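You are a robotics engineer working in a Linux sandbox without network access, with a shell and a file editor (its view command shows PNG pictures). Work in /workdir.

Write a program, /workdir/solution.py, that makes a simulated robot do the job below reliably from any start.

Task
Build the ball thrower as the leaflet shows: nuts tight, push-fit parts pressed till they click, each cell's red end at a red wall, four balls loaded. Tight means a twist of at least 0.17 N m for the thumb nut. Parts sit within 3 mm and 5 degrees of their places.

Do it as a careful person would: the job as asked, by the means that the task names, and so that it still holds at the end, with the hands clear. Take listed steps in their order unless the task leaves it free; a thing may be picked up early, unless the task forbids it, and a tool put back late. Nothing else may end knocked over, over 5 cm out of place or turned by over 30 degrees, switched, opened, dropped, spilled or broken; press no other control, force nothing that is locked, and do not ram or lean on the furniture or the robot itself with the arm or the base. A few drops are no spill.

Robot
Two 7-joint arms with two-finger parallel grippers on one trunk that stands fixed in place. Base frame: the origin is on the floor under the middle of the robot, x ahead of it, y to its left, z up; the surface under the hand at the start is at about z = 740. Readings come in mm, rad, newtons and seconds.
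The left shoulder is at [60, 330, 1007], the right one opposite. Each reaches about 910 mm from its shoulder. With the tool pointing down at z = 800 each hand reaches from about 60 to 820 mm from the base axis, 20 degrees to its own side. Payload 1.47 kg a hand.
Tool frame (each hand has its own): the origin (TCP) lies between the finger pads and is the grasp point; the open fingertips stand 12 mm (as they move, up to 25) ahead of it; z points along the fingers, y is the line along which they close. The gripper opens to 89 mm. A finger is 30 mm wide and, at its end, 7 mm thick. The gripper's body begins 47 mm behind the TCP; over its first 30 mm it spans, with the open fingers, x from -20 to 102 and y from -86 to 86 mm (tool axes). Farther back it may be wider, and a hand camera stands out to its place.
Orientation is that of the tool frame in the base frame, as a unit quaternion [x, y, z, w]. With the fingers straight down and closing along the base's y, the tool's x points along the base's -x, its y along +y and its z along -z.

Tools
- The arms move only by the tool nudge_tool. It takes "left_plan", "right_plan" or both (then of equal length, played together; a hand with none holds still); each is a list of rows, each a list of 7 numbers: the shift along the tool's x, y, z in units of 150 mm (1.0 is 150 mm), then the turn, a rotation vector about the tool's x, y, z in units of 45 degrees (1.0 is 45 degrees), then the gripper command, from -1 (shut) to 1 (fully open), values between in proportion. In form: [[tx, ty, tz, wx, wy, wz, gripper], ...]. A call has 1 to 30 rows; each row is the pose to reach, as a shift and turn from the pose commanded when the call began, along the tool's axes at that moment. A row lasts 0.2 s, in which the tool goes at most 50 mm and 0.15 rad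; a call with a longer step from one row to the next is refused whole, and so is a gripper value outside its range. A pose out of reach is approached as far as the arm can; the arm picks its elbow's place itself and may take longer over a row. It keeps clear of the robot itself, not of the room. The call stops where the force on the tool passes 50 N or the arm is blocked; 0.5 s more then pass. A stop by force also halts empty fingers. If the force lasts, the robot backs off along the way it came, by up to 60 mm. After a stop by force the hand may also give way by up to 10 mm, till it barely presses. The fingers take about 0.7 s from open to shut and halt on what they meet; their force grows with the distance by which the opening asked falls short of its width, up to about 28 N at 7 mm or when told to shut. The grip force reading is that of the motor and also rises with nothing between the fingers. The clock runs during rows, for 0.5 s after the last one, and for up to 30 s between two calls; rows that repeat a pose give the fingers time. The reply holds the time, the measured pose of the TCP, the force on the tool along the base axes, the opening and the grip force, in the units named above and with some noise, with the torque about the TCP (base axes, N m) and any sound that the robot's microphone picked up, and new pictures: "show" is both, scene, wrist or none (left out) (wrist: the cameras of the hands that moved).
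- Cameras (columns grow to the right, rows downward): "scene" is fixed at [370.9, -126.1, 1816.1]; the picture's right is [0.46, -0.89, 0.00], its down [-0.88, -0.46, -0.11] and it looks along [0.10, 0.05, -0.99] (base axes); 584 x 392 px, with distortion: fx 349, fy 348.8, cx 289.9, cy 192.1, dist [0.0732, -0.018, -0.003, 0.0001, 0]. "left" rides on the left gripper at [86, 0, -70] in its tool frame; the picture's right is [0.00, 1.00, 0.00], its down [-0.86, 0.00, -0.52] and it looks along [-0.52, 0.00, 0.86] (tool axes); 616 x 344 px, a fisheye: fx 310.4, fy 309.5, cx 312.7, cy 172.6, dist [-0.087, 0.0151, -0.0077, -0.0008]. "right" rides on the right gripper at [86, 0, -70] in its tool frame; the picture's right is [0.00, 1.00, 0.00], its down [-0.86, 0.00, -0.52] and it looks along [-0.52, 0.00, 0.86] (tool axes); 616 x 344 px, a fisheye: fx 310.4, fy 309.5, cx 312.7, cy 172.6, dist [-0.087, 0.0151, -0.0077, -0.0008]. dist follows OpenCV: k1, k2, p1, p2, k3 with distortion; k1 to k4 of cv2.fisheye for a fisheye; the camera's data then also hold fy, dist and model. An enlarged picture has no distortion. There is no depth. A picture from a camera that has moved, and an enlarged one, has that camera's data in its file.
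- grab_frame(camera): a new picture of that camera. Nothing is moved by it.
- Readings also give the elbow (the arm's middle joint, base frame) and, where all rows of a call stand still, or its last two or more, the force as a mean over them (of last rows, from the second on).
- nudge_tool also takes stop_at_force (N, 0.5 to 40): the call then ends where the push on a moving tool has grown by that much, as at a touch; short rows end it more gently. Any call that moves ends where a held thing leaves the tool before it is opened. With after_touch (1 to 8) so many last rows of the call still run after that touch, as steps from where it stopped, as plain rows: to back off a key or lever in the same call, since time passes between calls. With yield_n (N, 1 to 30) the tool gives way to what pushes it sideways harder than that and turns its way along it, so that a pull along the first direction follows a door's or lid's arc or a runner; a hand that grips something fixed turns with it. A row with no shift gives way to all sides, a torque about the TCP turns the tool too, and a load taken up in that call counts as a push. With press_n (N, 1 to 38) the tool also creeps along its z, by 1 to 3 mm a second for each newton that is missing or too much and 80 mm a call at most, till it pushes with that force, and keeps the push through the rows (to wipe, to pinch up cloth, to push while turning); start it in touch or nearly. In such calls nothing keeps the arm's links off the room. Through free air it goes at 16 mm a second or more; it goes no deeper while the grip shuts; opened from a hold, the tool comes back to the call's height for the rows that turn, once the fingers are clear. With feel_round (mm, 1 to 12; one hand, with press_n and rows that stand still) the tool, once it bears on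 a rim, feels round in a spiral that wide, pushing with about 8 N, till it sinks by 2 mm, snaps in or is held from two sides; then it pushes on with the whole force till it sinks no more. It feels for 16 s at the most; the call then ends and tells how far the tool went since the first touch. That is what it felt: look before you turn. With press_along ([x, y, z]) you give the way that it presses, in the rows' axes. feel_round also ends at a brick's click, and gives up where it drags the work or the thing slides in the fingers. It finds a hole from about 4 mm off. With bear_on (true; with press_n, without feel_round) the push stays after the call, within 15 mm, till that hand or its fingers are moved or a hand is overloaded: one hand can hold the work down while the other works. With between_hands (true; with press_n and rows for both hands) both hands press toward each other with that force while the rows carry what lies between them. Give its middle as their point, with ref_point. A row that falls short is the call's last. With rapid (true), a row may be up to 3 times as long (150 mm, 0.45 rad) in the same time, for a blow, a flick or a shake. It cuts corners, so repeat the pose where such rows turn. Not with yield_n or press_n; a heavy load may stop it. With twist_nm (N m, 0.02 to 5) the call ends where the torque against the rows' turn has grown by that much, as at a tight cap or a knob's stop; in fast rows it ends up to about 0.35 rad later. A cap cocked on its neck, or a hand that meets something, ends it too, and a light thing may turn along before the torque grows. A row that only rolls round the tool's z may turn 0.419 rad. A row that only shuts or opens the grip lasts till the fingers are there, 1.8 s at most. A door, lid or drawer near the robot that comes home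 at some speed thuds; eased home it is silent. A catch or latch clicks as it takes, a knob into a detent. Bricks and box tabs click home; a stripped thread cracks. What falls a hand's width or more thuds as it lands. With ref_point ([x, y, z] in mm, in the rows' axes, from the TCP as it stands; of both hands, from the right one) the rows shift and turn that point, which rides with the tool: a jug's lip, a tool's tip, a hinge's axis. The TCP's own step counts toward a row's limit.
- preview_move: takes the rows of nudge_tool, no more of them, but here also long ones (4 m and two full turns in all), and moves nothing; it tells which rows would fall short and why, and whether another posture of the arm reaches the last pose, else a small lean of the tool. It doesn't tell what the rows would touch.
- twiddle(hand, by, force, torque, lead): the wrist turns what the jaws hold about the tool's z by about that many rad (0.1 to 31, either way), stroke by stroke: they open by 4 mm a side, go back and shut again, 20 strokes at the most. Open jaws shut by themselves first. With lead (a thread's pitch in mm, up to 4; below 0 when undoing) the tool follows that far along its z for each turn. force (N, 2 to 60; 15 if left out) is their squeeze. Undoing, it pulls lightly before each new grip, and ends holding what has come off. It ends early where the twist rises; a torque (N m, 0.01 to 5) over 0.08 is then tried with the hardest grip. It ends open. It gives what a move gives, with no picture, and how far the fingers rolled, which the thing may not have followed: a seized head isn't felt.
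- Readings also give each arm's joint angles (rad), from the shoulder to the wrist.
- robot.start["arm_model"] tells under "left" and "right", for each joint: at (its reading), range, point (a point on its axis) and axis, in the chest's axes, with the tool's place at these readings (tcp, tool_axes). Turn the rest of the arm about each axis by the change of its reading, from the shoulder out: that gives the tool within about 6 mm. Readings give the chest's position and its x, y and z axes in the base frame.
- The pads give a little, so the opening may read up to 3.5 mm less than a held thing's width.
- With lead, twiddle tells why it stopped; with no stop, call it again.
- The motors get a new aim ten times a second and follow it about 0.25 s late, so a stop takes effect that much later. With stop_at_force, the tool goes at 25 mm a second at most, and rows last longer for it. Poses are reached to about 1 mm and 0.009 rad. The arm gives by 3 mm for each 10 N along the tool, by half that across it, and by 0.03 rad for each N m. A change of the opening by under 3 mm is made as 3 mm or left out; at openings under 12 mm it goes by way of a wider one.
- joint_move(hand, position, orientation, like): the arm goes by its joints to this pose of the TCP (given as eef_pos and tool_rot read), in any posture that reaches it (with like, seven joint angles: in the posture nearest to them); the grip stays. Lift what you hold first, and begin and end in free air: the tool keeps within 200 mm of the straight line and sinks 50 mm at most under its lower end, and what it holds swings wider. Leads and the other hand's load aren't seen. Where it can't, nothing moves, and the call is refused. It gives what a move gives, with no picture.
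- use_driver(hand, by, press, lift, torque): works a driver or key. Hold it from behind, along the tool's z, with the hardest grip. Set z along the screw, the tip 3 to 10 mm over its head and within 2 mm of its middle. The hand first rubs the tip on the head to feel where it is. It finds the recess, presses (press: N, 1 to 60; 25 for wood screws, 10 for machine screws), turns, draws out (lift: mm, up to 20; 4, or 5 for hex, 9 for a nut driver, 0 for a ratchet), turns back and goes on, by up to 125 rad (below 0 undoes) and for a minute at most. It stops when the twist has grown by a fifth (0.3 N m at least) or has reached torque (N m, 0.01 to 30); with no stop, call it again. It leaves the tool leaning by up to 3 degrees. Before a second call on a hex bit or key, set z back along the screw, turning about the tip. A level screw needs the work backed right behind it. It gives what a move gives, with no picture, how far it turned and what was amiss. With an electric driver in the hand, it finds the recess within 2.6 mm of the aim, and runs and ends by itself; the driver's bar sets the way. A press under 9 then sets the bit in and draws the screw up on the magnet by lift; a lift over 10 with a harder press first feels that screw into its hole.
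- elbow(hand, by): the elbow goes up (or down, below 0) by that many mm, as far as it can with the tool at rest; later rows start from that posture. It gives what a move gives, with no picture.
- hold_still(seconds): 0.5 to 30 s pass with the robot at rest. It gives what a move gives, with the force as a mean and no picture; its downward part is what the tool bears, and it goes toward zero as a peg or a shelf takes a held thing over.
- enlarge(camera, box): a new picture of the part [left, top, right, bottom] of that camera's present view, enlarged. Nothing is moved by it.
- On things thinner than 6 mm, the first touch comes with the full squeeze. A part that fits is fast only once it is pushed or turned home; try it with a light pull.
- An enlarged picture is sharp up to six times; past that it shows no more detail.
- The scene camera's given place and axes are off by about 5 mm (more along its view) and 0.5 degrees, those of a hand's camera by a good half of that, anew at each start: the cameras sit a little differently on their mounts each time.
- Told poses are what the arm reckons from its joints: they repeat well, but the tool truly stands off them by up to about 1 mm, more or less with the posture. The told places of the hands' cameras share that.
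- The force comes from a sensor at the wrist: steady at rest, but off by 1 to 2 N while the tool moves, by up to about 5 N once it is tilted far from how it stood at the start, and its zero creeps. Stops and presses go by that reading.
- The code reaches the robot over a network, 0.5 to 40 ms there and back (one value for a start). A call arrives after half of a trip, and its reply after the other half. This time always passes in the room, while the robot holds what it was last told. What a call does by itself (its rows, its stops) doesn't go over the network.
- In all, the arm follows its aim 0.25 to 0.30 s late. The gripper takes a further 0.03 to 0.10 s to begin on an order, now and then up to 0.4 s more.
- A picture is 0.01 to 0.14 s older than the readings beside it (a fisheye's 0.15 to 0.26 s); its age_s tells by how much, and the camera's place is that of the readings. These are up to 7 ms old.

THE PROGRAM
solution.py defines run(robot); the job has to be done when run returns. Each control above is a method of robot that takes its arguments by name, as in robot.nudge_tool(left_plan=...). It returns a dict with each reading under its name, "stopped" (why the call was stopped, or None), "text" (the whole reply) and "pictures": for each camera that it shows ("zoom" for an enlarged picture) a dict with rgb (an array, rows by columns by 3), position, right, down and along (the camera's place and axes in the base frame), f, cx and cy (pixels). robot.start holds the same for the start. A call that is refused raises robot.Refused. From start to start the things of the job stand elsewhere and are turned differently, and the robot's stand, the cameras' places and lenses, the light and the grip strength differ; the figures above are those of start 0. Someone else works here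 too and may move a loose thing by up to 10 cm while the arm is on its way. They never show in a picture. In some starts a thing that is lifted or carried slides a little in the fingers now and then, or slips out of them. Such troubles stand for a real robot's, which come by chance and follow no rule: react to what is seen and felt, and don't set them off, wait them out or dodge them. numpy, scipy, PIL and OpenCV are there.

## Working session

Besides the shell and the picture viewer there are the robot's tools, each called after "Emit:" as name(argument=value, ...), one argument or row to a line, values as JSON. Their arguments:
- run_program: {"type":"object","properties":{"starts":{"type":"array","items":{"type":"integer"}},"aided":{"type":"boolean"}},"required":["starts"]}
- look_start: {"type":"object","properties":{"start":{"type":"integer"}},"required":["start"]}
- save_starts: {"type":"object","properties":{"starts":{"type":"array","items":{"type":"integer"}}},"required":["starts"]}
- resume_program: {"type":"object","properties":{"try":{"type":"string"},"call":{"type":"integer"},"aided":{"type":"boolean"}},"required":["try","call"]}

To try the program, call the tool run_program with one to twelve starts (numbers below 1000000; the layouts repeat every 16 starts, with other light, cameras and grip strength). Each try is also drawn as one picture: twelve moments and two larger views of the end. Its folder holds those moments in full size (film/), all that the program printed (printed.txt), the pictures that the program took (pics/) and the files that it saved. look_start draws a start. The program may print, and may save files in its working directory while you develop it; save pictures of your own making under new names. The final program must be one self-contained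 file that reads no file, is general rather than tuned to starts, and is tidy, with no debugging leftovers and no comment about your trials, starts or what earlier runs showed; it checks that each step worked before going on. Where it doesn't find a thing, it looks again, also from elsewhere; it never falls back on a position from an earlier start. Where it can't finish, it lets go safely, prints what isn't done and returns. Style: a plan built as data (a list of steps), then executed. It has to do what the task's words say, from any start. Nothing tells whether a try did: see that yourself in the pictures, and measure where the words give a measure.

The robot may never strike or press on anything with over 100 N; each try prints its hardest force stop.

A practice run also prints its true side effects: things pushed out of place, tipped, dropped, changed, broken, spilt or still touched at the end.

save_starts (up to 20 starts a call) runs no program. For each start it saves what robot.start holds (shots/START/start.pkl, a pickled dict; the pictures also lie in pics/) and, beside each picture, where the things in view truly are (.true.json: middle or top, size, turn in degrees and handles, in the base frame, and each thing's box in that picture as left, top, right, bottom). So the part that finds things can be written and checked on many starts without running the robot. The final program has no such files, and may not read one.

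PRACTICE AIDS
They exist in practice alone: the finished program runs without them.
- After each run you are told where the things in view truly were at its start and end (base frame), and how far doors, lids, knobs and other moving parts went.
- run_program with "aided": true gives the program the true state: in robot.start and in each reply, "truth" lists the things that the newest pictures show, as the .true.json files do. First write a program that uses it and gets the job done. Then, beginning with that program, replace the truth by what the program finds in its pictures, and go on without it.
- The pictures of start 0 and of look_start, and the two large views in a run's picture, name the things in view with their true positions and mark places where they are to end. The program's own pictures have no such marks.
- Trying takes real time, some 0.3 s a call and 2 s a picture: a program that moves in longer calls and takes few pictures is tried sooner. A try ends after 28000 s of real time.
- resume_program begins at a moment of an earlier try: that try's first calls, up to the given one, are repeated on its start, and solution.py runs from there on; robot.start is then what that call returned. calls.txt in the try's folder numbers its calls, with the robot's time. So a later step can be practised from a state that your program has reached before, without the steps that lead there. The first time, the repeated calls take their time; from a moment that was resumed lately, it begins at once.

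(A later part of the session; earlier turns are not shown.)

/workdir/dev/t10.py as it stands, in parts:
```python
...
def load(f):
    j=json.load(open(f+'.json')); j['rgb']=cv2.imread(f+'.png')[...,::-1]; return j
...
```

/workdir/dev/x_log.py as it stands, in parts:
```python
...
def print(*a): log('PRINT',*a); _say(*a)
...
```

```bash
cd /workdir; cp dev/solution_037.py solution.py; awk '/=== 3 /,/=== 5 /' runs/041_start239/log.txt | cut -c1-330 | head -150
```

```text
=== 3 right spacer after call 128 t=209.9 real 380
  plan left cost 3.7 lean 1,0 w 15 from [-171.4     0.68   -1.78] up [0.01 0.01 1.  ] cpu 0.1
  #130 [213.4] looked round left eye [-99.77 -46.28 140.36] missing [] cpu 0.0 level 748.7
  #131 located spacer [-171.21    0.51    0.06] flat True sup 0.64
     #132 [215.7]  {'stop_at_force': 6} p [554.6 180.5 786.3] F [0.1 0.  0.1] M [ 0.01  0.02 -0.01] w 29.2 | 
  [216.9] picked w 14.8 in hand vs plan [-0.85 -0.07 -0.67 -0.28 -0.03 -0.32] sup 0.44
     #135 [219.3]  {} p [498.  186.3 806.9] F [0.1 0.1 0.3] M [ 0.    0.01 -0.01] w 0.0 | stopped in row 9 (left hand): the held thing left the tool; the commanded pose is now the measured one
PRINT right spacer: the left hand did not arrive (stopped in row 9 (left hand): the held thing left the tool; the commanded pose is now the measured one)
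   #139 identify base at [1.09 1.01 0.47] up [0.01 0.   1.  ] sup 0.50 match 0.83 flat False sure True cpu 1.0
  base adopt loose [1.09 1.01 0.   0.   0.   0.35] sup 0.50 match 0.83 view 0.93
   #140 identify spacer at [-177.55  -19.27    5.52] up [ 1.   -0.07 -0.01] sup 0.63 match 0.69 flat False sure True cpu 1.3
  #138 [223.6] looked round left eye [ 14.15  -5.58 250.38] missing [] cpu 3.3 level 748.7
  plan left cost 27.8 lean 0,0 w 31.2 from [-177.55  -19.27    5.52] up [ 1.   -0.07 -0.01] RELAY to [-252.32   -7.97    7.5 ] up [-1.  0. -0.] cpu 5.6
     #142 [240.1]  {'stop_at_force': 6} p [523.  196.6 799.3] F [0.  0.2 0.1] M [-0.03  0.01 -0.02] w 45.5 | 
   #143 GONE spacer [-195.48  -44.8     5.35]
  #143 [240.1] looked round left eye [-118.08  -82.23  121.98] missing ['spacer'] cpu 0.0 level 748.7
PRINT right spacer: the spacer is not where it was
   #147 identify spacer at [-268.06    3.12    7.39] up [ 1. -0.  0.] sup 0.60 match 0.77 flat True sure True cpu 1.1
  #146 [244.8] looked round left eye [-169.    -32.65  249.98] missing [] cpu 1.4 level 748.7
  plan left cost 19.7 lean 30,60 w 15.0 from [-268.06    3.12    7.39] up [ 1. -0.  0.] RELAY to [-245.71    6.17    0.  ] up [0. 0. 1.] cpu 1.8
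     #150 [260.6]  {'stop_at_force': 6} p [567.1 273.7 806.8] F [-0.6 -0.7 -0.1] M [ 0.09 -0.08  0.07] w 28.4 | 
  #151 [260.6] looked round left eye [-325.8   -86.46   77.79] missing [] cpu 0.0 level 748.7
  #152 located spacer [-252.13   29.02    7.01] flat True sup 0.61
     #153 [262.7]  {'stop_at_force': 6} p [566.1 273.5 778.2] F [-0.1 -0.9 -0.3] M [ 0.09 -0.04  0.05] w 28.8 | 
  [263.6] picked w 14.0 in hand vs plan [ 0.11  0.38 -0.02  0.27  0.17  0.01] sup 0.54
     #157 [271.6]  {} p [570.5 253.3 802.6] F [-1.3 -1.7 -0.5] M [ 0.16 -0.17  0.17] w 14.0 | left hand out of reach, approached as far as the arm can: row 3 (row 3: joint 5, 7 at its end (1 is at the shoulder); short by 5.0 mm and 0.14 rad)
     #158 [272.3]  {} p [570.7 253.6 802.9] F [-1.2 -1.3 -0.3] M [ 0.13 -0.13  0.14] w 14.0 | left hand out of reach, approached as far as the arm can: row 1 (row 1: joint 5, 7 at its end (1 is at the shoulder); short by 4.0 mm and 0.105 rad)
PRINT right spacer: the left hand did not arrive (out of reach)
  shedding
     #160 [277.7]  {'stop_at_force': 3} p [547.6 251.2 807.4] F [-1.3 -1.2 -0.5] M [ 0.12 -0.18  0.12] w 14.0 | left hand out of reach, approached as far as the arm can: row 10 (row 10: joint 5, 7 at its end (1 is at the shoulder); short by 5.0 mm and 0.017 rad)
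  shed done
     #164 [287.0]  {} p [523.8 271.  977.8] F [-0.1 -0.7 -0.2] M [ 0.08 -0.02  0.06] w 23.2 | ELBOW [ 162.   408.1 1275. ] j1 2.072
     #165 [292.2]  {} p [498.8 292.7 994.6] F [-0.2 -0.4 -0.1] M [ 0.04 -0.03  0.  ] w 23.2 | ELBOW [ 233.9  472.  1202.1] j1 2.225
     #166 [294.1]  {} p [491.8 298.1 999.2] F [-0.1  0.  -0.2] M [ 0.   -0.01 -0.02] w 23.2 | left hand out of reach, approached as far as the arm can: row 7 (row 7: joint 6, 7 at its end (1 is at the shoulder); short by 1.0 mm and 0.07 rad) / ELBOW [ 267.2  484.1 1155.9] j1 2.306
     #167 [298.4] joint_move {'hand': 'left'} p [ 479.6  310.3 1007. ] F [ 0.   0.1 -0.1] M [-0.01 -0.01 -0.02] w 23.2 | 
   #170 identify base at [ 0.19 -0.03  0.43] up [0.01 0.   1.  ] sup 0.51 match 0.83 flat False sure True cpu 1.0
  base adopt loose [ 0.19 -0.03  0.    0.    0.   -0.01] sup 0.51 match 0.83 view 0.93
   #171 identify spacer at [-246.14    7.28    7.12] up [-0.81 -0.58  0.01] sup 0.54 match 0.69 flat True sure True cpu 1.4
  #169 [303.2] looked round left eye [ 16.21  -3.65 250.29] missing [] cpu 3.3 level 748.7
  plan left cost 20.3 lean 30,60 w 15.0 from [-246.14    7.28    7.12] up [-0.81 -0.58  0.01] RELAY to [-245.9     6.17    0.  ] up [0. 0. 1.] cpu 1.6
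     #174 [320.6]  {'stop_at_force': 6} p [570.9 247.4 807. ] F [-0.7 -0.7  0.1] M [ 0.08 -0.09  0.06] w 28.8 | 
  #175 [320.6] looked round left eye [-321.29  -63.37   76.59] missing [] cpu 0.0 level 748.7
  #176 located spacer [-227.05   29.28    7.12] flat True sup 0.68
     #177 [322.7]  {'stop_at_force': 6} p [571.  251.6 780.3] F [-0.8 -0.6  0. ] M [ 0.08 -0.11  0.07] w 28.8 | 
  [323.9] picked w 14.0 in hand vs plan [ 0.03 -0.2  -2.17 -0.32  0.04  0.14] sup 0.58
     #181 [330.6]  {} p [571.8 252.6 802.9] F [-1.5 -1.4 -0.5] M [ 0.14 -0.19  0.15] w 14.0 | left hand out of reach, approached as far as the arm can: row 3 (row 3: joint 5, 7 at its end (1 is at the shoulder); short by 2.0 mm and 0.14 rad)
     #182 [331.4]  {} p [571.7 252.4 802.7] F [-1.4 -1.4 -0.6] M [ 0.14 -0.19  0.15] w 14.0 | left hand out of reach, approached as far as the arm can: row 1 (row 1: joint 5, 7 at its end (1 is at the shoulder); short by 5.0 mm and 0.14 rad)
PRINT right spacer: the left hand did not arrive (out of reach)
  shedding
     #184 [336.7]  {'stop_at_force': 3} p [545.3 253.  806.5] F [-1.3 -1.3 -0.6] M [ 0.11 -0.18  0.12] w 14.0 | left hand out of reach, approached as far as the arm can: row 10 (row 10: joint 5, 7 at its end (1 is at the shoulder); short by 5.0 mm and 0.017 rad)
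  shed done
     #189 [351.2]  {} p [499.1 294.4 995.1] F [-0.2 -0.4  0.1] M [ 0.05 -0.02  0.  ] w 23.2 | ELBOW [ 216.8  456.8 1226. ] j1 2.199
     #190 [353.1]  {} p [490.9 298.8 998.2] F [-0.4  0.2 -0.4] M [-0.02 -0.05  0.  ] w 23.2 | left hand out of reach, approached as far as the arm can: row 7 (row 7: joint 6, 7 at its end (1 is at the shoulder); short by 1.0 mm and 0.07 rad) / ELBOW [ 266.2  485.2 1155.9] j1 2.299
PRINT Mind: the left forearm leant on something, up to 50 N
     #191 [355.4] joint_move {'hand': 'left'} p [ 530.5  304.3 1051.8] F [-2.1  0.8 -4. ] M [-0.12 -0.43 -0.03] w 23.2 | the left forearm leant on something, up to 50 N / stops so far: 1 / stopped (left hand): the arm was blocked (forearm on something outside); the commanded pose is now the measured one / ELBOW [ 178.1  528.9 11
PRINT Mind: the left forearm leant on something, up to 8 N
     #192 [358.3]  {} p [ 535.8  228.7 1012.7] F [-1.  -0.9 -0.1] M [ 0.11 -0.13  0.09] w 88.7 | left hand out of reach, approached as far as the arm can: row 6 (row 6: joint 6, 7 at its end (1 is at the shoulder); short by 10.0 mm and 0.035 rad) / the left forearm leant on something, up to 8 N / stops so far: 1 / ELBOW [ 304.1 
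     #193 [359.0]  {} p [ 535.7  228.3 1012.2] F [-0.8 -0.7 -0.1] M [ 0.08 -0.11  0.08] w 88.7 | left hand out of reach, approached as far as the arm can: row 1 (row 1: joint 6, 7 at its end (1 is at the shoulder); short by 9.0 mm and 0.035 rad) / stops so far: 1 / ELBOW [ 304.1  487.1 1073.8] j1 2.417
     #194 [360.2]  {} p [ 534.4  228.6 1012.5] F [-0.8 -0.8 -0.2] M [ 0.09 -0.1   0.07] w 88.7 | left hand out of reach, approached as far as the arm can: row 3 (row 3: joint 6, 7 at its end (1 is at the shoulder); short by 8.0 mm and 0.105 rad) / stops so far: 1 / ELBOW [ 304.1  487.1 1073.8] j1 2.417
PRINT Mind: the left upper arm leant on something, up to 103 N
     #195 [362.7] joint_move {'hand': 'left'} p [ 560.5  227.1 1147.5] F [-1.6 -1.1 -0.5] M [ 0.05 -0.17  0.24] w 88.7 | the left upper arm leant on something, up to 103 N / hardest press of base, trunk or arm so far: 45 N / stops so far: 2 / stopped (left hand): the arm was blocked; the commanded pose is now the measured one / 
     #196 [364.9]  {} p [ 542.7  183.2 1124. ] F [-1.7 -1.5 -0.3] M [ 0.09 -0.18  0.23] w 88.7 | left hand out of reach, approached as far as the arm can: row 8 (row 8: joint 7 at its end (1 is at the shoulder); short by 9.0 mm and 0.07 rad) / hardest press of base, trunk or arm so far: 45 N / stops so far: 2 / ELBOW [ 221.9  49
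     #197 [365.6]  {} p [ 542.8  183.2 1124. ] F [-1.6 -1.5 -0.3] M [ 0.1  -0.17  0.24] w 88.7 | left hand out of reach, approached as far as the arm can: row 1 (row 1: joint 7 at its end (1 is at the shoulder); short by 18.0 mm and 0.14 rad) / hardest press of base, trunk or arm so far: 45 N / stops so far: 2 / ELBOW [ 221.9  4
     #198 [366.4]  {} p [ 542.3  182.3 1123. ] F [-1.7 -1.5 -0.3] M [ 0.11 -0.18  0.24] w 88.7 | left hand out of reach, approached as far as the arm can: row 1 (row 1: joint 7 at its end (1 is at the shoulder); short by 9.0 mm and 0.07 rad) / hardest press of base, trunk or arm so far: 45 N / stops so far: 2 / ELBOW [ 221.9  49
     #199 [367.5]  {} p [ 542.3  182.4 1123. ] F [-1.8 -1.4 -0.3] M [ 0.1  -0.19  0.23] w 88.7 | left hand out of reach, approached as far as the arm can: row 3 (row 3: joint 7 at its end (1 is at the shoulder); short by 10.0 mm and 0.087 rad) / hardest press of base, trunk or arm so far: 45 N / stops so far: 2 / ELBOW [ 221.9  
     #200 [370.9] joint_move {'hand': 'left'} p [ 479.   310.7 1006.3] F [-0.2  0.   0.3] M [ 0.   -0.04  0.  ] w 88.7 | hardest press of base, trunk or arm so far: 45 N / stops so far: 2
     #201 [373.3]  {} p [570.1 257.5 955.1] F [-0.1  0.1 -0.1] M [-0.03 -0.01 -0.01] w 88.7 | hardest press of base, trunk or arm so far: 45 N / stops so far: 2
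     #202 [375.4]  {'stop_at_force': 6} p [569.3 257.7 914.8] F [0.  0.3 0.1] M [-0.04  0.   -0.01] w 88.7 | hardest press of base, trunk or arm so far: 45 N / stops so far: 2
   #204 identify spacer at [-252.97    6.16   31.15] up [-0.   -0.01 -1.  ] sup 0.67 match 0.85 flat True sure True cpu 1.1
  #203 [375.4] looked round left eye [-175.51  -28.43  237.68] missing ['base'] cpu 1.5 level 748.7
     #205 [380.9]  {} p [584.1  -5.1 962.4] F [0.2 0.3 0.1] M [-0.05  0.03 -0.01] w 88.7 | hardest press of base, trunk or arm so far: 45 N / stops so far: 2
   #207 identify base at [ 1.11 -1.7   0.67] up [ 0.01 -0.    1.  ] sup 0.44 match 0.84 flat False sure True cpu 1.4
  base adopt loose [ 1.11 -1.7   0.    0.    0.   -0.11] sup 0.44 match 0.84 view 0.96
  #206 [380.9] looked round left eye [ 56.22 -22.22 284.59] missing [] cpu 2.1 level 748.7
  plan left cost 3.6 lean 1,0 w 15 from [-254.1     7.37   31.15] up [-0.   -0.01 -1.  ] cpu 0.1
     #208 [387.6]  {} p [567.2 258.9 898.7] F [0.  0.1 0. ] M [-0.02  0.   -0.02] w 28.8 | hardest press of base, trunk or arm so far: 45 N / stops so far: 2
     #209 [391.3]  {'stop_at_force': 6} p [566.9 259.3 819.4] F [ 0.  -0.1  0. ] M [ 0.01  0.   -0.01] w 28.8 | hardest press of base, trunk or arm so far: 45 N / stops so far: 2
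  #210 [391.3] looked round left eye [-180.31  -34.03  142.17] missing [] cpu 0.0 level 748.7
  #211 located spacer [-254.49    7.2    -0.23] flat False sup 0.53
     #212 [393.7]  {'stop_at_force': 6} p [566.8 259.9 785.4] F [0.1 0.1 0. ] M [-0.02  0.01 -0.01] w 28.8 | hardest press of base, trunk or arm so far: 45 N / stops so far: 2
     #213 [394.6]  {} p [566.7 259.9 785.3] F [0.2 0.2 0. ] M [-0.04  0.03 -0.01] w 14.8 | hardest press of base, trunk or arm so far: 45 N / stops so far: 2
  [394.6] picked w 14.8 in hand vs plan [-0.07  0.21  0.37  0.41  0.01 -0.  ] sup 0.51
     #215 [401.4]  {} p [388.9 -44.3 805.6] F [-0.1  0.1  0.4] M [-0.03 -0.02 -0.01] w 14.8 | hardest press of base, trunk or arm so far: 45 N / stops so far: 2
     #216 [404.9]  {} p [478.1 -85.1 859.6] F [-0.2  0.2  0.1] M [-0.03 -0.03 -0.02] w 14.8 | hardest press of base, trunk or arm so far: 45 N / stops so far: 2
  #217 base [-1.48 -0.42  0.08] camera dz -0.9 sup 0.37 0.38 level 748.7
  #217 load moved [ 0.03 -0.31  0.84  0.07 -0.08  0.  ] sup [0.45, 0.52] w 14.8
     #218 [406.3]  {'stop_at_force': 4.0} p [478.9 -82.5 853.4] F [-0.3  0.2  0.2] M [-0.03 -0.05 -0.01] w 14.8 | hardest press of base, trunk or arm so far: 45 N / stops so far: 2
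     #219 [407.8]  {'stop_at_force': 4.0} p [478.8 -83.  849.2] F [-0.3  0.5  0. ] M [-0.01 -0.02 -0.02] w 14.8 | hardest press of base, trunk or arm so far: 45 N / stops so far: 2 / stopped in row 5 (left hand): touch
      touch at [ 0.09  0.27 45.07  0.05 -0.21  0.  ]
     #220 [409.7]  {'press_n': 7, 'yield_n': 1.5} p [477.7 -81.7 844.2] F [ 1.5  0.2 -0.3] M [ 0.   -0.08 -0.01] w 14.8 | hardest press of base, trunk or arm so far: 45 N / stops so far: 2
      pressed to [-1.11 -0.94 40.07  0.19 -0.3   0.  ]
     #221 [413.5]  {'stop_at_force': 4.0} p [478.3 -81.8 803.5] F [1.3 0.4 0.9] M [-0.01 -0.03 -0.02] w 14.8 | hardest press of base, trunk or arm so far: 45 N / stops so far: 2 / stopped in row 15 (left hand): touch
      touch at [-1.06 -0.33 -0.63  0.05 -0.21  0.  ]
     #222 [415.4]  {'press_n': 1, 'yield_n': 1.5} p [478.3 -82.  803.5] F [0.8 0.3 0.8] M [-0.02  0.   -0.02] w 14.8 | hardest press of base, trunk or arm so far: 45 N / stops so far: 2
      pressed to [-0.86 -0.31 -0.63  0.05 -0.21  0.  ]
  inserted True clicked False off [-0.86 -0.31 -0.63  0.05 -0.21  0.  ]
     #223 [416.4]  {} p [478.2 -82.  803.3] F [0.  0.1 0.1] M [-0.01  0.01 -0.02] w 22.9 | hardest press of base, trunk or arm so far: 45 N / stops so far: 2
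     #224 [417.9]  {} p [478.3 -81.8 839.1] F [-0.3  0.1  0.1] M [-0.01 -0.05 -0.02] w 22.9 | hardest press of base, trunk or arm so far: 45 N / stops so far: 2
  #225 base [-0.6   0.11 -0.12] camera dz -1.7 sup 0.55 0.55 level 748.7
  #225 [417.9] inspect fitted [-0.81  0.59 -0.76 -0.34 -1.63  0.  ] sup 0.79 (1.20) match 0.59 view 0.91
PRINT right spacer: done
SLIDE by [33.1  0.   0. ] plate [171.22  36.04  11.11]
  sliding base from [536.83   8.67 748.67] -95.07454171681566 to [533.9  -24.3  748.67] -95.07454171681566
     #226 [423.1]  {} p [ 479.8  310.3 1007.1] F [-0.1  0.3  0.2] M [-0.04 -0.02 -0.02] w 22.9 | hardest press of base, trunk or arm so far: 45 N / stops so far: 2
     #227 [423.9] joint_move {'hand': 'left'} p [ 479.7  310.1 1006.9] F [0.  0.3 0.1] M [-0.04 -0.01 -0.02] w 22.9 | hardest press of base, trunk or arm so far: 45 N / stops so far: 2
     #228 [425.6] joint_move {'hand': 'left'} p [ 249.5  354.9 1006.3] F [0.  0.3 0.2] M [-0.03  0.   -0.02] w 22.9 | hardest press of base, trunk or arm so far: 45 N / stops so far: 2
     #229 [428.1] joint_move {'hand': 'right'} p [ 479.9 -310.6 1007.3] F [-0.2 -0.5  0.6] M [ 0.07 -0.02  0.01] w 0.0 | hardest press of base, trunk or arm so far: 45 N / stops so far: 2
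     #230 [432.8]  {} p [542.7   8.5 906.7] F [-0.2 -0.3  0.8] M [ 0.04 -0.05  0.01] w 47.2 | hardest press of base, trunk or arm so far: 45 N / stops so far: 2
     #231 [437.7]  {'stop_at_force': 6} p [543.8   8.8 817.5] F [-0.3 -0.6  0.5] M [ 0.09 -0.05  0.02] w 47.2 | hardest press of base, trunk or arm so far: 45 N / stops so far: 2
     #232 [440.1]  {'stop_at_force': 4.0} p [542.6   8.1 793.2] F [-0.1 -0.2  0.6] M [ 0.03 -0.01  0.02] w 47.2 | hardest press of base, trunk or arm so far: 45 N / stops so far: 2
     #233 [441.0]  {} p [542.1   9.  793.5] F [-0.7  2.4  0.8] M [-0.15 -0.04 -0.1 ] w 36.4 | hardest press of base, trunk or arm so far: 45 N / stops so far: 2
     #234 [444.1]  {'stop_at_force': 10} p [539.4 -20.  793.6] F [-3.6 -2.5  3.2] M [ 0.08 -0.16 -0.11] w 36.4 | hardest press of base, trunk or arm so far: 45 N / stops so far: 2 / stopped in row 12 (right hand): touch
  TWIST -0.11
     #235 [445.5]  {} p [539.4 -20.1 793.5] F [-0.1 -0.4  0.6] M [0.05 0.   0.02] w 47.2 | hardest press of base, trunk or arm so far: 45 N / stops so far: 2
     #236 [447.0]  {} p [540.8 -17.3 828.2] F [-0.3 -0.5  0.6] M [ 0.07 -0.04  0.01] w 47.2 | hardest press of base, trunk or arm so far: 45 N / stops so far: 2
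  slid base [533.9  -24.3  748.67] -95.07454171681566
     #237 [448.1]  {} p [540.4 -17.8 863.5] F [ 0.  -0.5  0.4] M [0.07 0.   0.01] w 47.2 | hardest press of base, trunk or arm so far: 45 N / stops so far: 2
     #238 [452.3]  {} p [546.5 -69.2 908.5] F [-0.2 -0.1  0.4] M [ 0.   -0.03  0.01] w 88.7 | hardest press of base, trunk or arm so far: 45 N / stops so far: 2
   #240 identify base at [-6.23  1.36 -0.07] up [-0. -0.  1.] sup 0.55 match 0.84 flat False sure True cpu 1.1
  base adopt loose [-6.23  1.36  0.    0.    0.   -0.39] sup 0.55 match 0.84 view 0.92
  #239 [452.3] looked round right eye [-12.33  -4.62 254.27] missing [] cpu 1.7 level 748.7
=== 4 clamp plate after call 240 t=452.3 real 796
  plan NONE from [144.11  35.66  11.11] up [-0.  0.  1.] cpu 14.3
  sliding base from [535.8  -18.22 748.67] -95.46176531315632 to [537.45   6.72 748.91] -94.99810051342573
     #241 [473.1]  {} p [541.8 -18.7 817.4] F [ 0.  -0.4  0.9] M [ 0.05 -0.01  0.01] w 46.8 | hardest press of base, trunk or arm so far: 45 N / stops so far: 2
     #242 [475.5]  {'stop_at_force': 4.0} p [542.2 -18.5 793. ] F [ 0.  -0.3  0.8] M [ 0.03 -0.01  0.02] w 46.8 | hardest press of base, trunk or arm so far: 45 N / stops so far: 2
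     #243 [476.9]  {} p [542.  -19.8 792.8] F [ 0.6 -2.9  0.8] M [0.13 0.1  0.21] w 36.4 | hardest press of base, trunk or arm so far: 45 N / stops so far: 2
     #244 [479.3]  {'stop_at_force': 10} p [542.9   6.3 793.1] F [ 0.8 -2.4  0.5] M [0.29 0.2  0.19] w 36.4 | hardest press of base, trunk or arm so far: 45 N / stops so far: 2
  TWIST 0.19
     #245 [480.2]  {} p [543.7   6.6 793.1] F [-0.2 -0.2  0.7] M [ 0.02 -0.03  0.01] w 47.2 | hardest press of base, trunk or arm so far: 45 N / stops so far: 2
     #246 [481.7]  {} p [543.1   6.3 828.9] F [-0.1 -0.4  0.6] M [ 0.05 -0.02  0.01] w 47.2 | hardest press of base, trunk or arm so far: 45 N / stops so far: 2
  slid base [537.45   6.72 748.67] -94.99810051342573
     #247 [486.3]  {} p [ 479.7 -309.4 1006.9] F [-0.2 -0.3  0.9] M [ 0.04 -0.03  0.01] w 47.2 | hardest press of base, trunk or arm so far: 45 N / stops so far: 2
     #248 [487.0] joint_move {'hand': 'right'} p [ 479.8 -309.2 1006.8] F [ 0.  -0.2  0.7] M [0.02 0.01 0.01] w 47.2 | hardest press of base, trunk or arm so far: 45 N / stops so far: 2
     #249 [488.8] joint_move {'hand': 'right'} p [ 250.1 -354.  1007. ] F [ 0.3 -0.8  0.8] M [0.12 0.05 0.02] w 47.2 | hardest press of base, trunk or arm so far: 45 N / stops so far: 2
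     #250 [491.3] joint_move {'hand': 'left'} p [ 479.1  310.3 1007.7] F [ 0.  -0.1  0. ] M [ 0.03 -0.02 -0.02] w 22.9 | hardest press of base, trunk or arm so far: 45 N / stops so far: 2
     #251 [497.0]  {} p [585.7  -4.8 961.4] F [-0.2  0.   0. ] M [ 0.   -0.03 -0.01] w 88.7 | hardest press of base, trunk or arm so far: 45 N / stops so far: 2
   #253 identify base at [ 3.28 -2.46  0.6 ] up [0.01 0.   1.  ] sup 0.45 match 0.84 flat False sure True cpu 1.5
  base adopt loose [ 3.28 -2.46  0.    0.    0.    0.27] sup 0.45 match 0.84 view 0.96
  #252 [497.0] looked round left eye [ 52.06 -18.7  284.39] missing [] cpu 2.1 level 748.7
  plan right cost 4.6 lean 0,0 w 42 from [166.27  36.69  11.11] up [-0.  0.  1.] cpu 0.1
     #254 [503.4]  {} p [ 479.8  310.  1006.5] F [0.2 0.  0.1] M [ 0.01  0.01 -0.02] w 88.7 | hardest press of base, trunk or arm so far: 45 N / stops so far: 2
     #255 [504.1] joint_move {'hand': 'left'} p [ 480.   309.9 1006.6] F [-0.1  0.   0.2] M [ 0.02 -0.03 -0.02] w 88.7 | hardest press of base, trunk or arm so far: 45 N / stops so far: 2
     #256 [505.9] joint_move {'hand': 'left'} p [ 249.5  355.5 1006.7] F [-0.3  0.2 -0.1] M [-0.03 -0.04 -0.01] w 88.7 | hardest press of base, trunk or arm so far: 45 N / stops so far: 2
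     #257 [507.6] joint_move {'hand': 'right'} p [ 480.6 -309.8 1006.9] F [ 0.2 -0.6  0.3] M [0.08 0.03 0.02] w 47.2 | hardest press of base, trunk or arm so far: 45 N / stops so far: 2
     #258 [514.5]  {} p [ 557.8 -165.2  801.4] F [ 0.1 -0.6  0.7] M [0.07 0.02 0.02] w 56.3 | hardest press of base, trunk or arm so far: 45 N / stops so far: 2
     #259 [515.4]  {} p [ 557.8 -165.3  801.4] F [ 0.1 -0.5  0.5] M [0.07 0.01 0.02] w 56.3 | hardest press of base, trunk or arm so far: 45 N / stops so far: 2
  #260 [515.4] looked round right eye [168.97 124.46 127.35] missing [] cpu 0.0 level 748.7
  #261 located clamp plate [167.56  37.22   9.27] flat False sup 0.35
     #262 [517.8]  {'stop_at_force': 6} p [ 557.8 -166.5  776.2] F [ 0.1 -0.2  0.8] M [0.02 0.01 0.02] w 56.3 | hardest press of base, trunk or arm so far: 45 N / stops so far: 2
```

View /workdir/runs/041_start239/film.png

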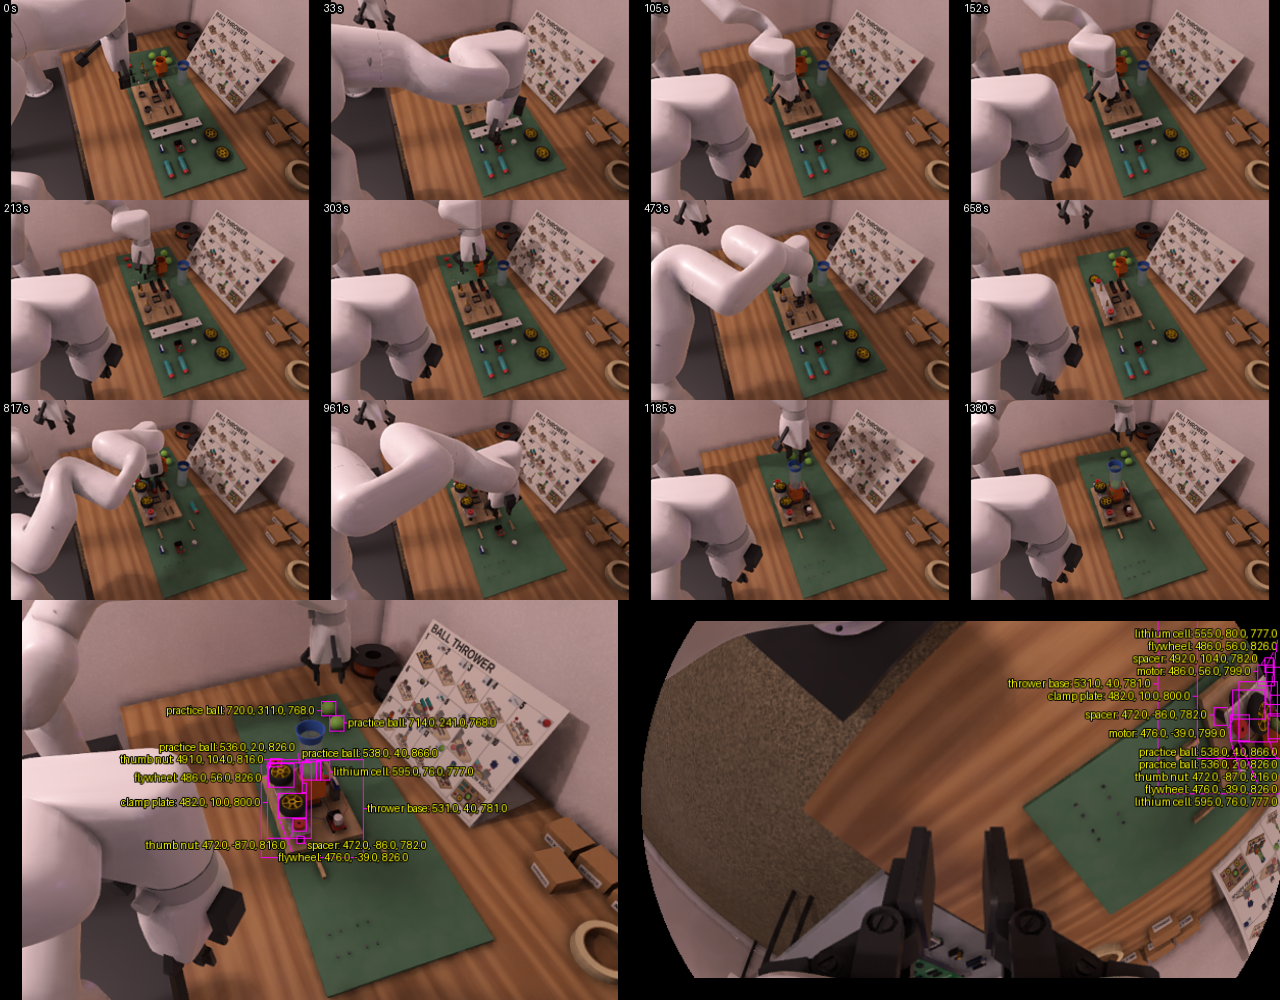

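```bash
cd /workdir; sed -n '148,202p' runs/041_start239/calls.txt | cut -c1-260; python3 - <<'E'
import pickle,numpy as np
st=pickle.load(open('/workdir/shots/15/start.pkl','rb'))
for s in ('left','right'):
    m=st['arm_model'][s]; print(s); 
    for k,v in m.items(): print(k,np.round(np.array(v),3).tolist())
E
cat dev/x_elbow.py | head -40
```

```text
148 253.9 s nudge_tool
149 256.6 s nudge_tool
150 260.6 s nudge_tool
151 260.6 s grab_frame
152 260.6 s enlarge
153 262.7 s nudge_tool
154 263.6 s nudge_tool
155 263.6 s enlarge
156 270.5 s nudge_tool
157 271.6 s nudge_tool
158 272.3 s nudge_tool
159 275.1 s nudge_tool
160 277.7 s nudge_tool
161 278.6 s nudge_tool
162 280.1 s nudge_tool
163 281.3 s nudge_tool
164 287.0 s nudge_tool
165 292.2 s nudge_tool
166 294.1 s nudge_tool
167 298.4 s joint_move
168 303.2 s nudge_tool
169 303.2 s grab_frame
170 303.9 s enlarge
171 305.2 s enlarge
172 313.5 s nudge_tool
173 316.3 s nudge_tool
174 320.6 s nudge_tool
175 320.6 s grab_frame
176 320.6 s enlarge
177 322.7 s nudge_tool
178 323.9 s nudge_tool
179 323.9 s enlarge
180 329.5 s nudge_tool
181 330.6 s nudge_tool
182 331.4 s nudge_tool
183 334.2 s nudge_tool
184 336.7 s nudge_tool
185 337.7 s nudge_tool
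186 339.2 s nudge_tool
187 340.3 s nudge_tool
188 346.1 s nudge_tool
189 351.2 s nudge_tool
190 353.1 s nudge_tool
191 355.4 s joint_move
192 358.3 s nudge_tool
193 359.0 s nudge_tool
194 360.2 s nudge_tool
195 362.7 s joint_move
196 364.9 s nudge_tool
197 365.6 s nudge_tool
198 366.4 s nudge_tool
199 367.5 s nudge_tool
200 370.9 s joint_move
201 373.3 s nudge_tool
202 375.4 s nudge_tool
left
at [1.137, -0.491, -0.637, 2.109, -0.287, 1.443, -2.545]
range [[-3.054, 3.054], [-2.025, 2.059], [-3.054, 3.054], [-0.052, 3.159], [-3.054, 3.054], [-1.658, 3.107], [-3.054, 3.054]]
point [[60.0, 330.0, 0.0], [60.0, 330.0, 0.0], [1.9, 455.4, 258.3], [45.9, 434.8, 278.2], [347.1, 256.9, 308.6], [347.1, 256.9, 308.6], [410.1, 214.1, 211.7]]
axis [[0.0, 0.0, -1.0], [0.908, 0.42, 0.0], [0.198, -0.428, -0.882], [0.509, 0.814, -0.281], [-0.821, 0.557, 0.127], [0.562, 0.827, -0.0], [-0.001, 0.001, 1.0]]
def run(robot):
    import zlib
    S=pickle.loads(zlib.decompress(base64.b64decode(BLOB)))
    robot.start={**S['readings'],**robot.start,'pictures':{k:{**v,'rgb':np.zeros((344,616,3),np.uint8)} for k,v in S['lens'].items()}}
    if 'left_eef_pos' not in robot.start: return
    b=Builder(robot); be=b.bench; P=lambda p:None if p is None else Pose(*p)
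    be.level=S['level']; be.bare=np.unpackbits(S['bare'])[:be.bare.size].reshape(be.bare.shape)>0; be.mat,be.mat_size=P(S['mat'][0]),S['mat'][1]
    for t,(s,p,f,k,h) in zip(be.things,S['things']): t.state,t.pose,t.flat,t.step,t.home=s,P(p),f,None if k is None else PLAN[k],h
    arm=b.arms[0]; arm.call('hold_still',seconds=0.5); arm.aim=arm.pose
    def show(tag=''): _say(tag,arm.pose.p.round(),'yaw',round(lean_and_yaw(arm.pose.R)[1]),'elbow',np.array(arm.readings['left_elbow']).round(),np.array(arm.angles))
    show('start')
    way=list(in_steps([arm.aim,*b.planner.route(arm,arm.rest(False))],45,8))[1:]
    for k in range(0,len(way),2):
        r=arm.play(way[k:k+2]); show(k)
        if r['stopped'] or arm.readings['left_elbow'][1]>440: break
    arm.swing(arm.rest(False)); show('swung')
    for name,corners in (('out',[(456,214,900),(472,-165,900),(360,300,1007)]),('far',[(700,250,900),(500,-100,1000),(460,300,900),(360,300,1007)])):
        way=list(in_steps([arm.aim,*(Pose(c,down(45)) for c in corners)],25,8))[1:]
        for k in range(0,len(way),4):
            r=arm.play(way[k:k+4]); show(name)
            if r['stopped'] or arm.readings['left_elbow'][1]>440: break
        arm.swing(arm.rest(False)); show('swung')Traceback (most recent call last):
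    return bound(*args, **kwds)
numpy._core._exceptions._UFuncOutputCastingError: Cannot cast ufunc 'multiply' output from dtype('float64') to dtype('bool') with casting rule 'same_kind'

During handling of the above exception, another exception occurred:

Traceback (most recent call last):
  File "<stdin>", line 5, in <module>
numpy._core._exceptions._UFuncOutputCastingError: Cannot cast ufunc 'multiply' output from dtype('float64') to dtype('bool') with casting rule 'same_kind'
```

```bash
cd /workdir; grep -l "at its end" runs/*/log.txt | head -50; grep -h "at its end" runs/0[23]*/log.txt | sed 's/.*(row [0-9]*: //' | cut -c1-30 | sort | uniq -c; ls runs/041_start239/pics | sed -n '60,90p'
```

```text
runs/027_start3/log.txt
runs/035_start23/log.txt
runs/041_start239/log.txt
      3 joint 5, 7 at its end (1 is at
      3 joint 6, 7 at its end (1 is at
043_zoom.png
046_zoom.json
046_zoom.png
056_zoom.json
056_zoom.png
061_left.json
061_left.png
062_zoom.json
062_zoom.png
065_zoom.json
065_zoom.png
068_zoom.json
068_zoom.png
076_zoom.json
076_zoom.png
079_left.json
079_left.png
080_zoom.json
080_zoom.png
083_zoom.json
083_zoom.png
094_left.json
094_left.png
095_zoom.json
095_zoom.png
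096_zoom.json
096_zoom.png
101_left.json
101_left.png
102_zoom.json
102_zoom.png
```

```bash
cd /workdir; grep -n -B12 -A14 "at its end" runs/035_start23/log.txt | cut -c1-260 | head -70; grep -n -B8 -A8 "at its end" runs/027_start3/log.txt | cut -c1-260 | head -50; ls runs/041_start239/v1[4-9]*.pk | tr '\n' ' '; cat src/10_geometry.py
```

```text
98-  #115 located motor [-201.78   11.69   12.26] flat True sup 0.43
99-     #116 [270.1]  {'stop_at_force': 6} p [643.5 225.  780.5] F [ 0.3 -0.7  0. ] M [0.07 0.04 0.02] w 38.1 | 
100-  [271.4] picked w 24.0 in hand vs plan [ 0.18  0.5  -0.43  0.53  0.   -0.12] sup 0.58
101-  #121 load moved [ 0.24 -0.32  0.89 -0.02  0.88 -0.1 ] sup [0.42, 0.53] w 24.0
102-     #122 [284.1]  {'stop_at_force': 3} p [665.4 345.8 780.6] F [-0.2  0.   0.8] M [ 0.03 -0.09  0.03] w 24.0 | stopped in row 9 (left hand): touch
103-  plan left cost 17.8 lean 40,50 w 24 from [-331.03   37.44   11.98] up [-1. -0. -0.] RELAY to [-239.7     5.97    0.  ] up [0. 0. 1.] cpu 6.3
104-     #127 [308.1]  {'stop_at_force': 6} p [642.5 332.7 814.4] F [-0.2 -1.2 -0.8] M [ 0.09 -0.11  0.11] w 38.4 | 
105-  #128 [308.1] looked round left eye [-252.51  -76.26   64.41] missing [] cpu 0.0 level 748.2
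106-  #129 located motor [-331.67   37.45   12.64] flat True sup 0.59
107-     #130 [311.3]  {'stop_at_force': 6} p [643.3 332.7 782. ] F [-0.1 -1.4 -0.3] M [ 0.09 -0.05  0.12] w 38.4 | 
108-  [312.6] picked w 24.0 in hand vs plan [-0.39  0.13  0.37 -0.29 -0.16  0.16] sup 0.71
109-     #133 [319.8]  {} p [615.9 270.1 816.5] F [-0.1 -1.5 -0.9] M [ 0.08 -0.02  0.18] w 24.0 | ELBOW [ 228.   386.8 1245.9] j1 -0.476
110:     #134 [321.7]  {} p [616.  269.3 816.8] F [ 0.1 -1.7 -1.5] M [ 0.08 -0.06  0.2 ] w 24.0 | left hand out of reach, approached as far as the arm can: row 4 (row 4: joint 5, 7 at its end (1 is at the shoulder); short by 2.0 mm and 0.14 rad) / ELBOW [ 229.
111:     #135 [322.7]  {} p [616.1 268.3 817.5] F [ 0.2 -1.6 -1.1] M [ 0.09 -0.01  0.17] w 24.0 | left hand out of reach, approached as far as the arm can: row 1 (row 1: joint 5, 7 at its end (1 is at the shoulder); short by 3.0 mm and 0.122 rad) / ELBOW [ 230
112-PRINT right motor: the left hand did not arrive (out of reach)
113:     #136 [324.8]  {} p [620.2 275.8 814.5] F [ 0.4 -1.6 -1.3] M [ 0.06 -0.01  0.15] w 24.0 | left hand out of reach, approached as far as the arm can: row 4 (row 4: joint 5, 7 at its end (1 is at the shoulder); short by 9.0 mm and 0.017 rad) / ELBOW [ 231
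114-     #137 [329.5]  {} p [642.2 330.  807. ] F [-0.4 -1.5 -1.1] M [ 0.1  -0.1   0.13] w 24.0 | ELBOW [ 226.9  489.9 1194. ] j1 -0.97
115-     #138 [331.6]  {} p [643.8 332.5 801.3] F [-0.3 -0.9 -0.9] M [ 0.04 -0.06  0.09] w 24.0 | ELBOW [ 236.1  494.1 1183. ] j1 -0.951
116-  #139 load moved [-0.6   0.3  -0.04 -0.01 -0.04 -0.05] sup [0.68, 0.68] w 24.0
117-     #140 [334.6]  {'stop_at_force': 3} p [643.2 332.1 781.6] F [ 0.1 -1.5 -0.8] M [ 0.1  -0.06  0.12] w 24.0 | stopped in row 9 (left hand): touch / ELBOW [ 245.  495. 1172.] j1 -0.922
118-     #141 [335.8]  {} p [643.2 332.1 781.5] F [ 0.3 -1.1 -0.8] M [ 0.08 -0.04  0.11] w 32.1 | ELBOW [ 245.  495. 1172.] j1 -0.922
119-     #142 [337.5]  {} p [642.3 332.1 815.8] F [-0.1 -1.3 -0.5] M [ 0.1  -0.07  0.11] w 32.1 | ELBOW [ 229.1  490.  1193. ] j1 -0.967
120-     #143 [339.4]  {} p [642.7 332.1 851.7] F [ 0.1 -1.2 -0.6] M [ 0.08 -0.04  0.11] w 32.1 | ELBOW [ 213.1  487.1 1207.9] j1 -1.026
121-  plan left cost 19.6 lean 50,40 w 11 from [-331.33   37.38   12.56] up [ 1.  0. -0.] RELAY to [-239.7     5.97    0.  ] up [0. 0. 1.] cpu 7.4
122-     #144 [352.1]  {} p [ 480.4  310.  1007.6] F [-0.1 -0.1  0.3] M [ 0.02 -0.02  0.01] w 32.1 | ELBOW [ 113.   523.1 1227. ] j1 -1.546
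123-     #145 [355.3] joint_move {'hand': 'left'} p [ 479.5  310.  1006.8] F [-0.1 -0.1  0.4] M [ 0.02 -0.02  0.02] w 32.1 | 
124-     #148 [368.6]  {'stop_at_force': 6} p [621.5 319.7 814.9] F [-0.5 -1.6 -0.7] M [ 0.09 -0.13  0.14] w 25.2 | ELBOW [ 217.   346.1 1260.2] j1 -0.218
125-  #149 [368.6] looked round left eye [-300.67  -10.38  171.85] missing [] cpu 0.0 level 748.2
126-  #150 located motor [-331.65   38.53   12.25] flat True sup 0.50
127-     #151 [372.0]  {'stop_at_force': 6} p [623.  321.  778.5] F [-0.3 -1.7 -0.7] M [ 0.11 -0.12  0.16] w 25.2 | ELBOW [ 241.2  351.2 1243. ] j1 -0.211
156-  plan left cost 16.7 lean 50,40 w 15.0 from [-253.03  -24.71    7.4 ] up [ 1.  0. -0.] RELAY to [-225.83   -0.06    0.  ] up [0. 0. 1.] cpu 1.2
157-  #156 [255.6] looked round left eye [-252.32  -27.13  172.92] missing [] cpu 0.0 level 748.4
158-  #157 located spacer [-229.87   -3.4     7.33] flat True sup 0.69
159-     #158 [257.9]  {'stop_at_force': 6} p [542.5 255.2 777.6] F [ 1.5 -0.1 -0.2] M [ 0.01  0.12 -0.13] w 29.6 | 
160-  [259.1] picked w 14.1 in hand vs plan [ 0.18  0.69 -0.85 -0.58  0.23  0.05] sup 0.68
161-  #163 load moved [-0.98  0.04 -0.01  0.21  0.04 -0.27] sup [0.58, 0.58] w 14.1
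162-     #164 [272.8]  {'stop_at_force': 3} p [547.8 211.2 782.2] F [0.  0.2 0. ] M [ 0.01 -0.03 -0.01] w 14.1 | stopped in row 9 (left hand): touch
163-  plan left cost 3.6 lean 1,0 w 15 from [-225.85    0.38    0.15] up [ 0.01 -0.    1.  ] cpu 0.1
164:     #168 [286.7]  {} p [394.7 282.3 986.9] F [-0.5  0.  -0.5] M [ 0.03 -0.1   0.  ] w 23.2 | left hand out of reach, approached as far as the arm can: row 18 (row 18: joint 6, 7 at its end (1 is at the shoulder); short by 5.0 mm and 0.122 rad)
165:     #169 [287.5]  {} p [393.2 281.8 986.9] F [-0.3 -0.2 -0.5] M [ 0.05 -0.07  0.  ] w 23.2 | left hand out of reach, approached as far as the arm can: row 1 (row 1: joint 6, 7 at its end (1 is at the shoulder); short by 5.0 mm and 0.122 rad)
166-PRINT right spacer: the left arm refused: it found no way there; nothing moved
167-  plan left cost 3.9 lean 1,0 w 15 from [-225.85    0.38    0.15] up [ 0.01 -0.01  1.  ] cpu 0.2
168:     #170 [288.9]  {} p [392.8 280.9 987.8] F [-0.3 -0.1 -0.3] M [ 0.02 -0.07 -0.01] w 23.2 | left hand out of reach, approached as far as the arm can: row 3 (row 3: joint 6, 7 at its end (1 is at the shoulder); short by 4.0 mm and 0.087 rad)
169-     #171 [293.4] joint_move {'hand': 'left'} p [ 359.9  300.5 1007.6] F [-0.1  0.  -0.8] M [ 0.01 -0.03  0.  ] w 23.2 | 
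170-  #173 [297.4] looked round left eye [-139.82   28.66  143.86] missing [] cpu 0.0 level 748.4
171-  #174 located spacer [-225.07    1.31   -0.26] flat True sup 0.72
172-     #175 [299.9]  {'stop_at_force': 6} p [567.4 222.9 784.6] F [-0.2  0.1 -0.2] M [-0.01 -0.06  0.01] w 29.1 | 
173-  [301.1] picked w 14.7 in hand vs plan [-0.07  0.49 -0.44  0.02  0.14  0.25] sup 0.57
174-  #180 base [ 0.36 -0.49  0.11] camera dz 0.4 sup 0.41 0.41 level 748.4
175-  #180 load moved [-0.36 -0.24 -0.1   0.09  0.05  0.  ] sup [0.57] w 14.7
176-     #181 [313.4]  {'stop_at_force': 4.0} p [479.8 -91.4 853.4] F [-0.4  0.1 -0.5] M [-0.01 -0.08  0.  ] w 14.7 | 
runs/041_start239/v140.pk runs/041_start239/v143.pk runs/041_start239/v146.pk runs/041_start239/v147.pk runs/041_start239/v151.pk runs/041_start239/v152.pk runs/041_start239/v155.pk runs/041_start239/v169.pk runs/041_start239/v170.pk runs/041_start239/v171.pk runs/041_start239/v175.pk runs/041_start239/v176.pk runs/041_start239/v179.pk # ---------------------------------------------------------------- geometry

X, Y, Z = np.eye(3)


def unit(v):
    return v / (np.linalg.norm(v, axis=-1, keepdims=True) + 1e-12)


def dot(a, b):
    return (a * b).sum(-1)


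def turn(axis, degrees):
    return Rotation.from_rotvec(np.asarray(axis, float) * np.radians(degrees)).as_matrix()


def angle_between(a, b):
    return np.degrees(np.arccos(np.clip(dot(unit(a), unit(b)), -1, 1)))


def wrap(degrees, period=360.0):
    return (degrees + period / 2) % period - period / 2


class Pose:
    """A frame, or an array of frames: its origin p (mm) and its axes, the columns of R."""

    def __init__(self, p=(0, 0, 0), R=np.eye(3)):
        self.p, self.R = np.array(p, float), np.array(R, float)

    @staticmethod
    def stack(poses):
        return Pose([pose.p for pose in poses], [pose.R for pose in poses])

    def __getitem__(self, index):
        return Pose(self.p[index], self.R[index])

    def __mul__(self, other):
        return Pose((self.R @ other.p[..., None])[..., 0] + self.p, self.R @ other.R)

    def __call__(self, points):
        return np.asarray(points, float) @ self.R.T + self.p

    def inverse(self):
        return Pose(-self.R.T @ self.p, self.R.T)

    def shifted(self, by):
        return Pose(self.p + by, self.R)

    def raised(self, by):
        return self.shifted(by * Z)

    def changed(self, six, about):
        """Shifted by six[:3] and turned by six[3:] (rad) about a point, in the outer axes."""
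        R = cv2.Rodrigues(np.asarray(six[3:], float))[0]
        return Pose(R @ (self.p - about) + about + six[:3], R @ self.R)

    def blend(self, other, share):
        spin = Rotation.from_matrix(self.R.T @ other.R).as_rotvec()
        return Pose(self.p + share * (other.p - self.p), self.R @ Rotation.from_rotvec(share * spin).as_matrix())

    def gap(self, other):
        """The distance (mm) and the angle (degrees) to another frame."""
        cosine = (np.trace(self.R.T @ other.R) - 1) / 2
        return float(np.linalg.norm(self.p - other.p)), float(np.degrees(np.arccos(np.clip(cosine, -1, 1))))

    @property
    def heading(self):
        return float(np.degrees(np.arctan2(self.R[1, 0], self.R[0, 0])))

    def each(self, points):
        """The points as each of an array of frames carries them."""
        return self.p[..., None, :] + points @ np.swapaxes(self.R, -1, -2)


def in_steps(corners, mm, degrees):
    """An array of the poses from the first corner to the last, on straight lines and so far apart at the most."""
    legs = [Pose.stack(corners[:1])]
    for a, b in zip(corners, corners[1:]):
        count = int(0.999 * max(np.divide(a.gap(b), (mm, degrees)))) + 1
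        legs.append(a.blend(b, np.arange(1, count + 1)[:, None] / count))
    return Pose(np.vstack([leg.p for leg in legs]), np.vstack([leg.R for leg in legs]))
```

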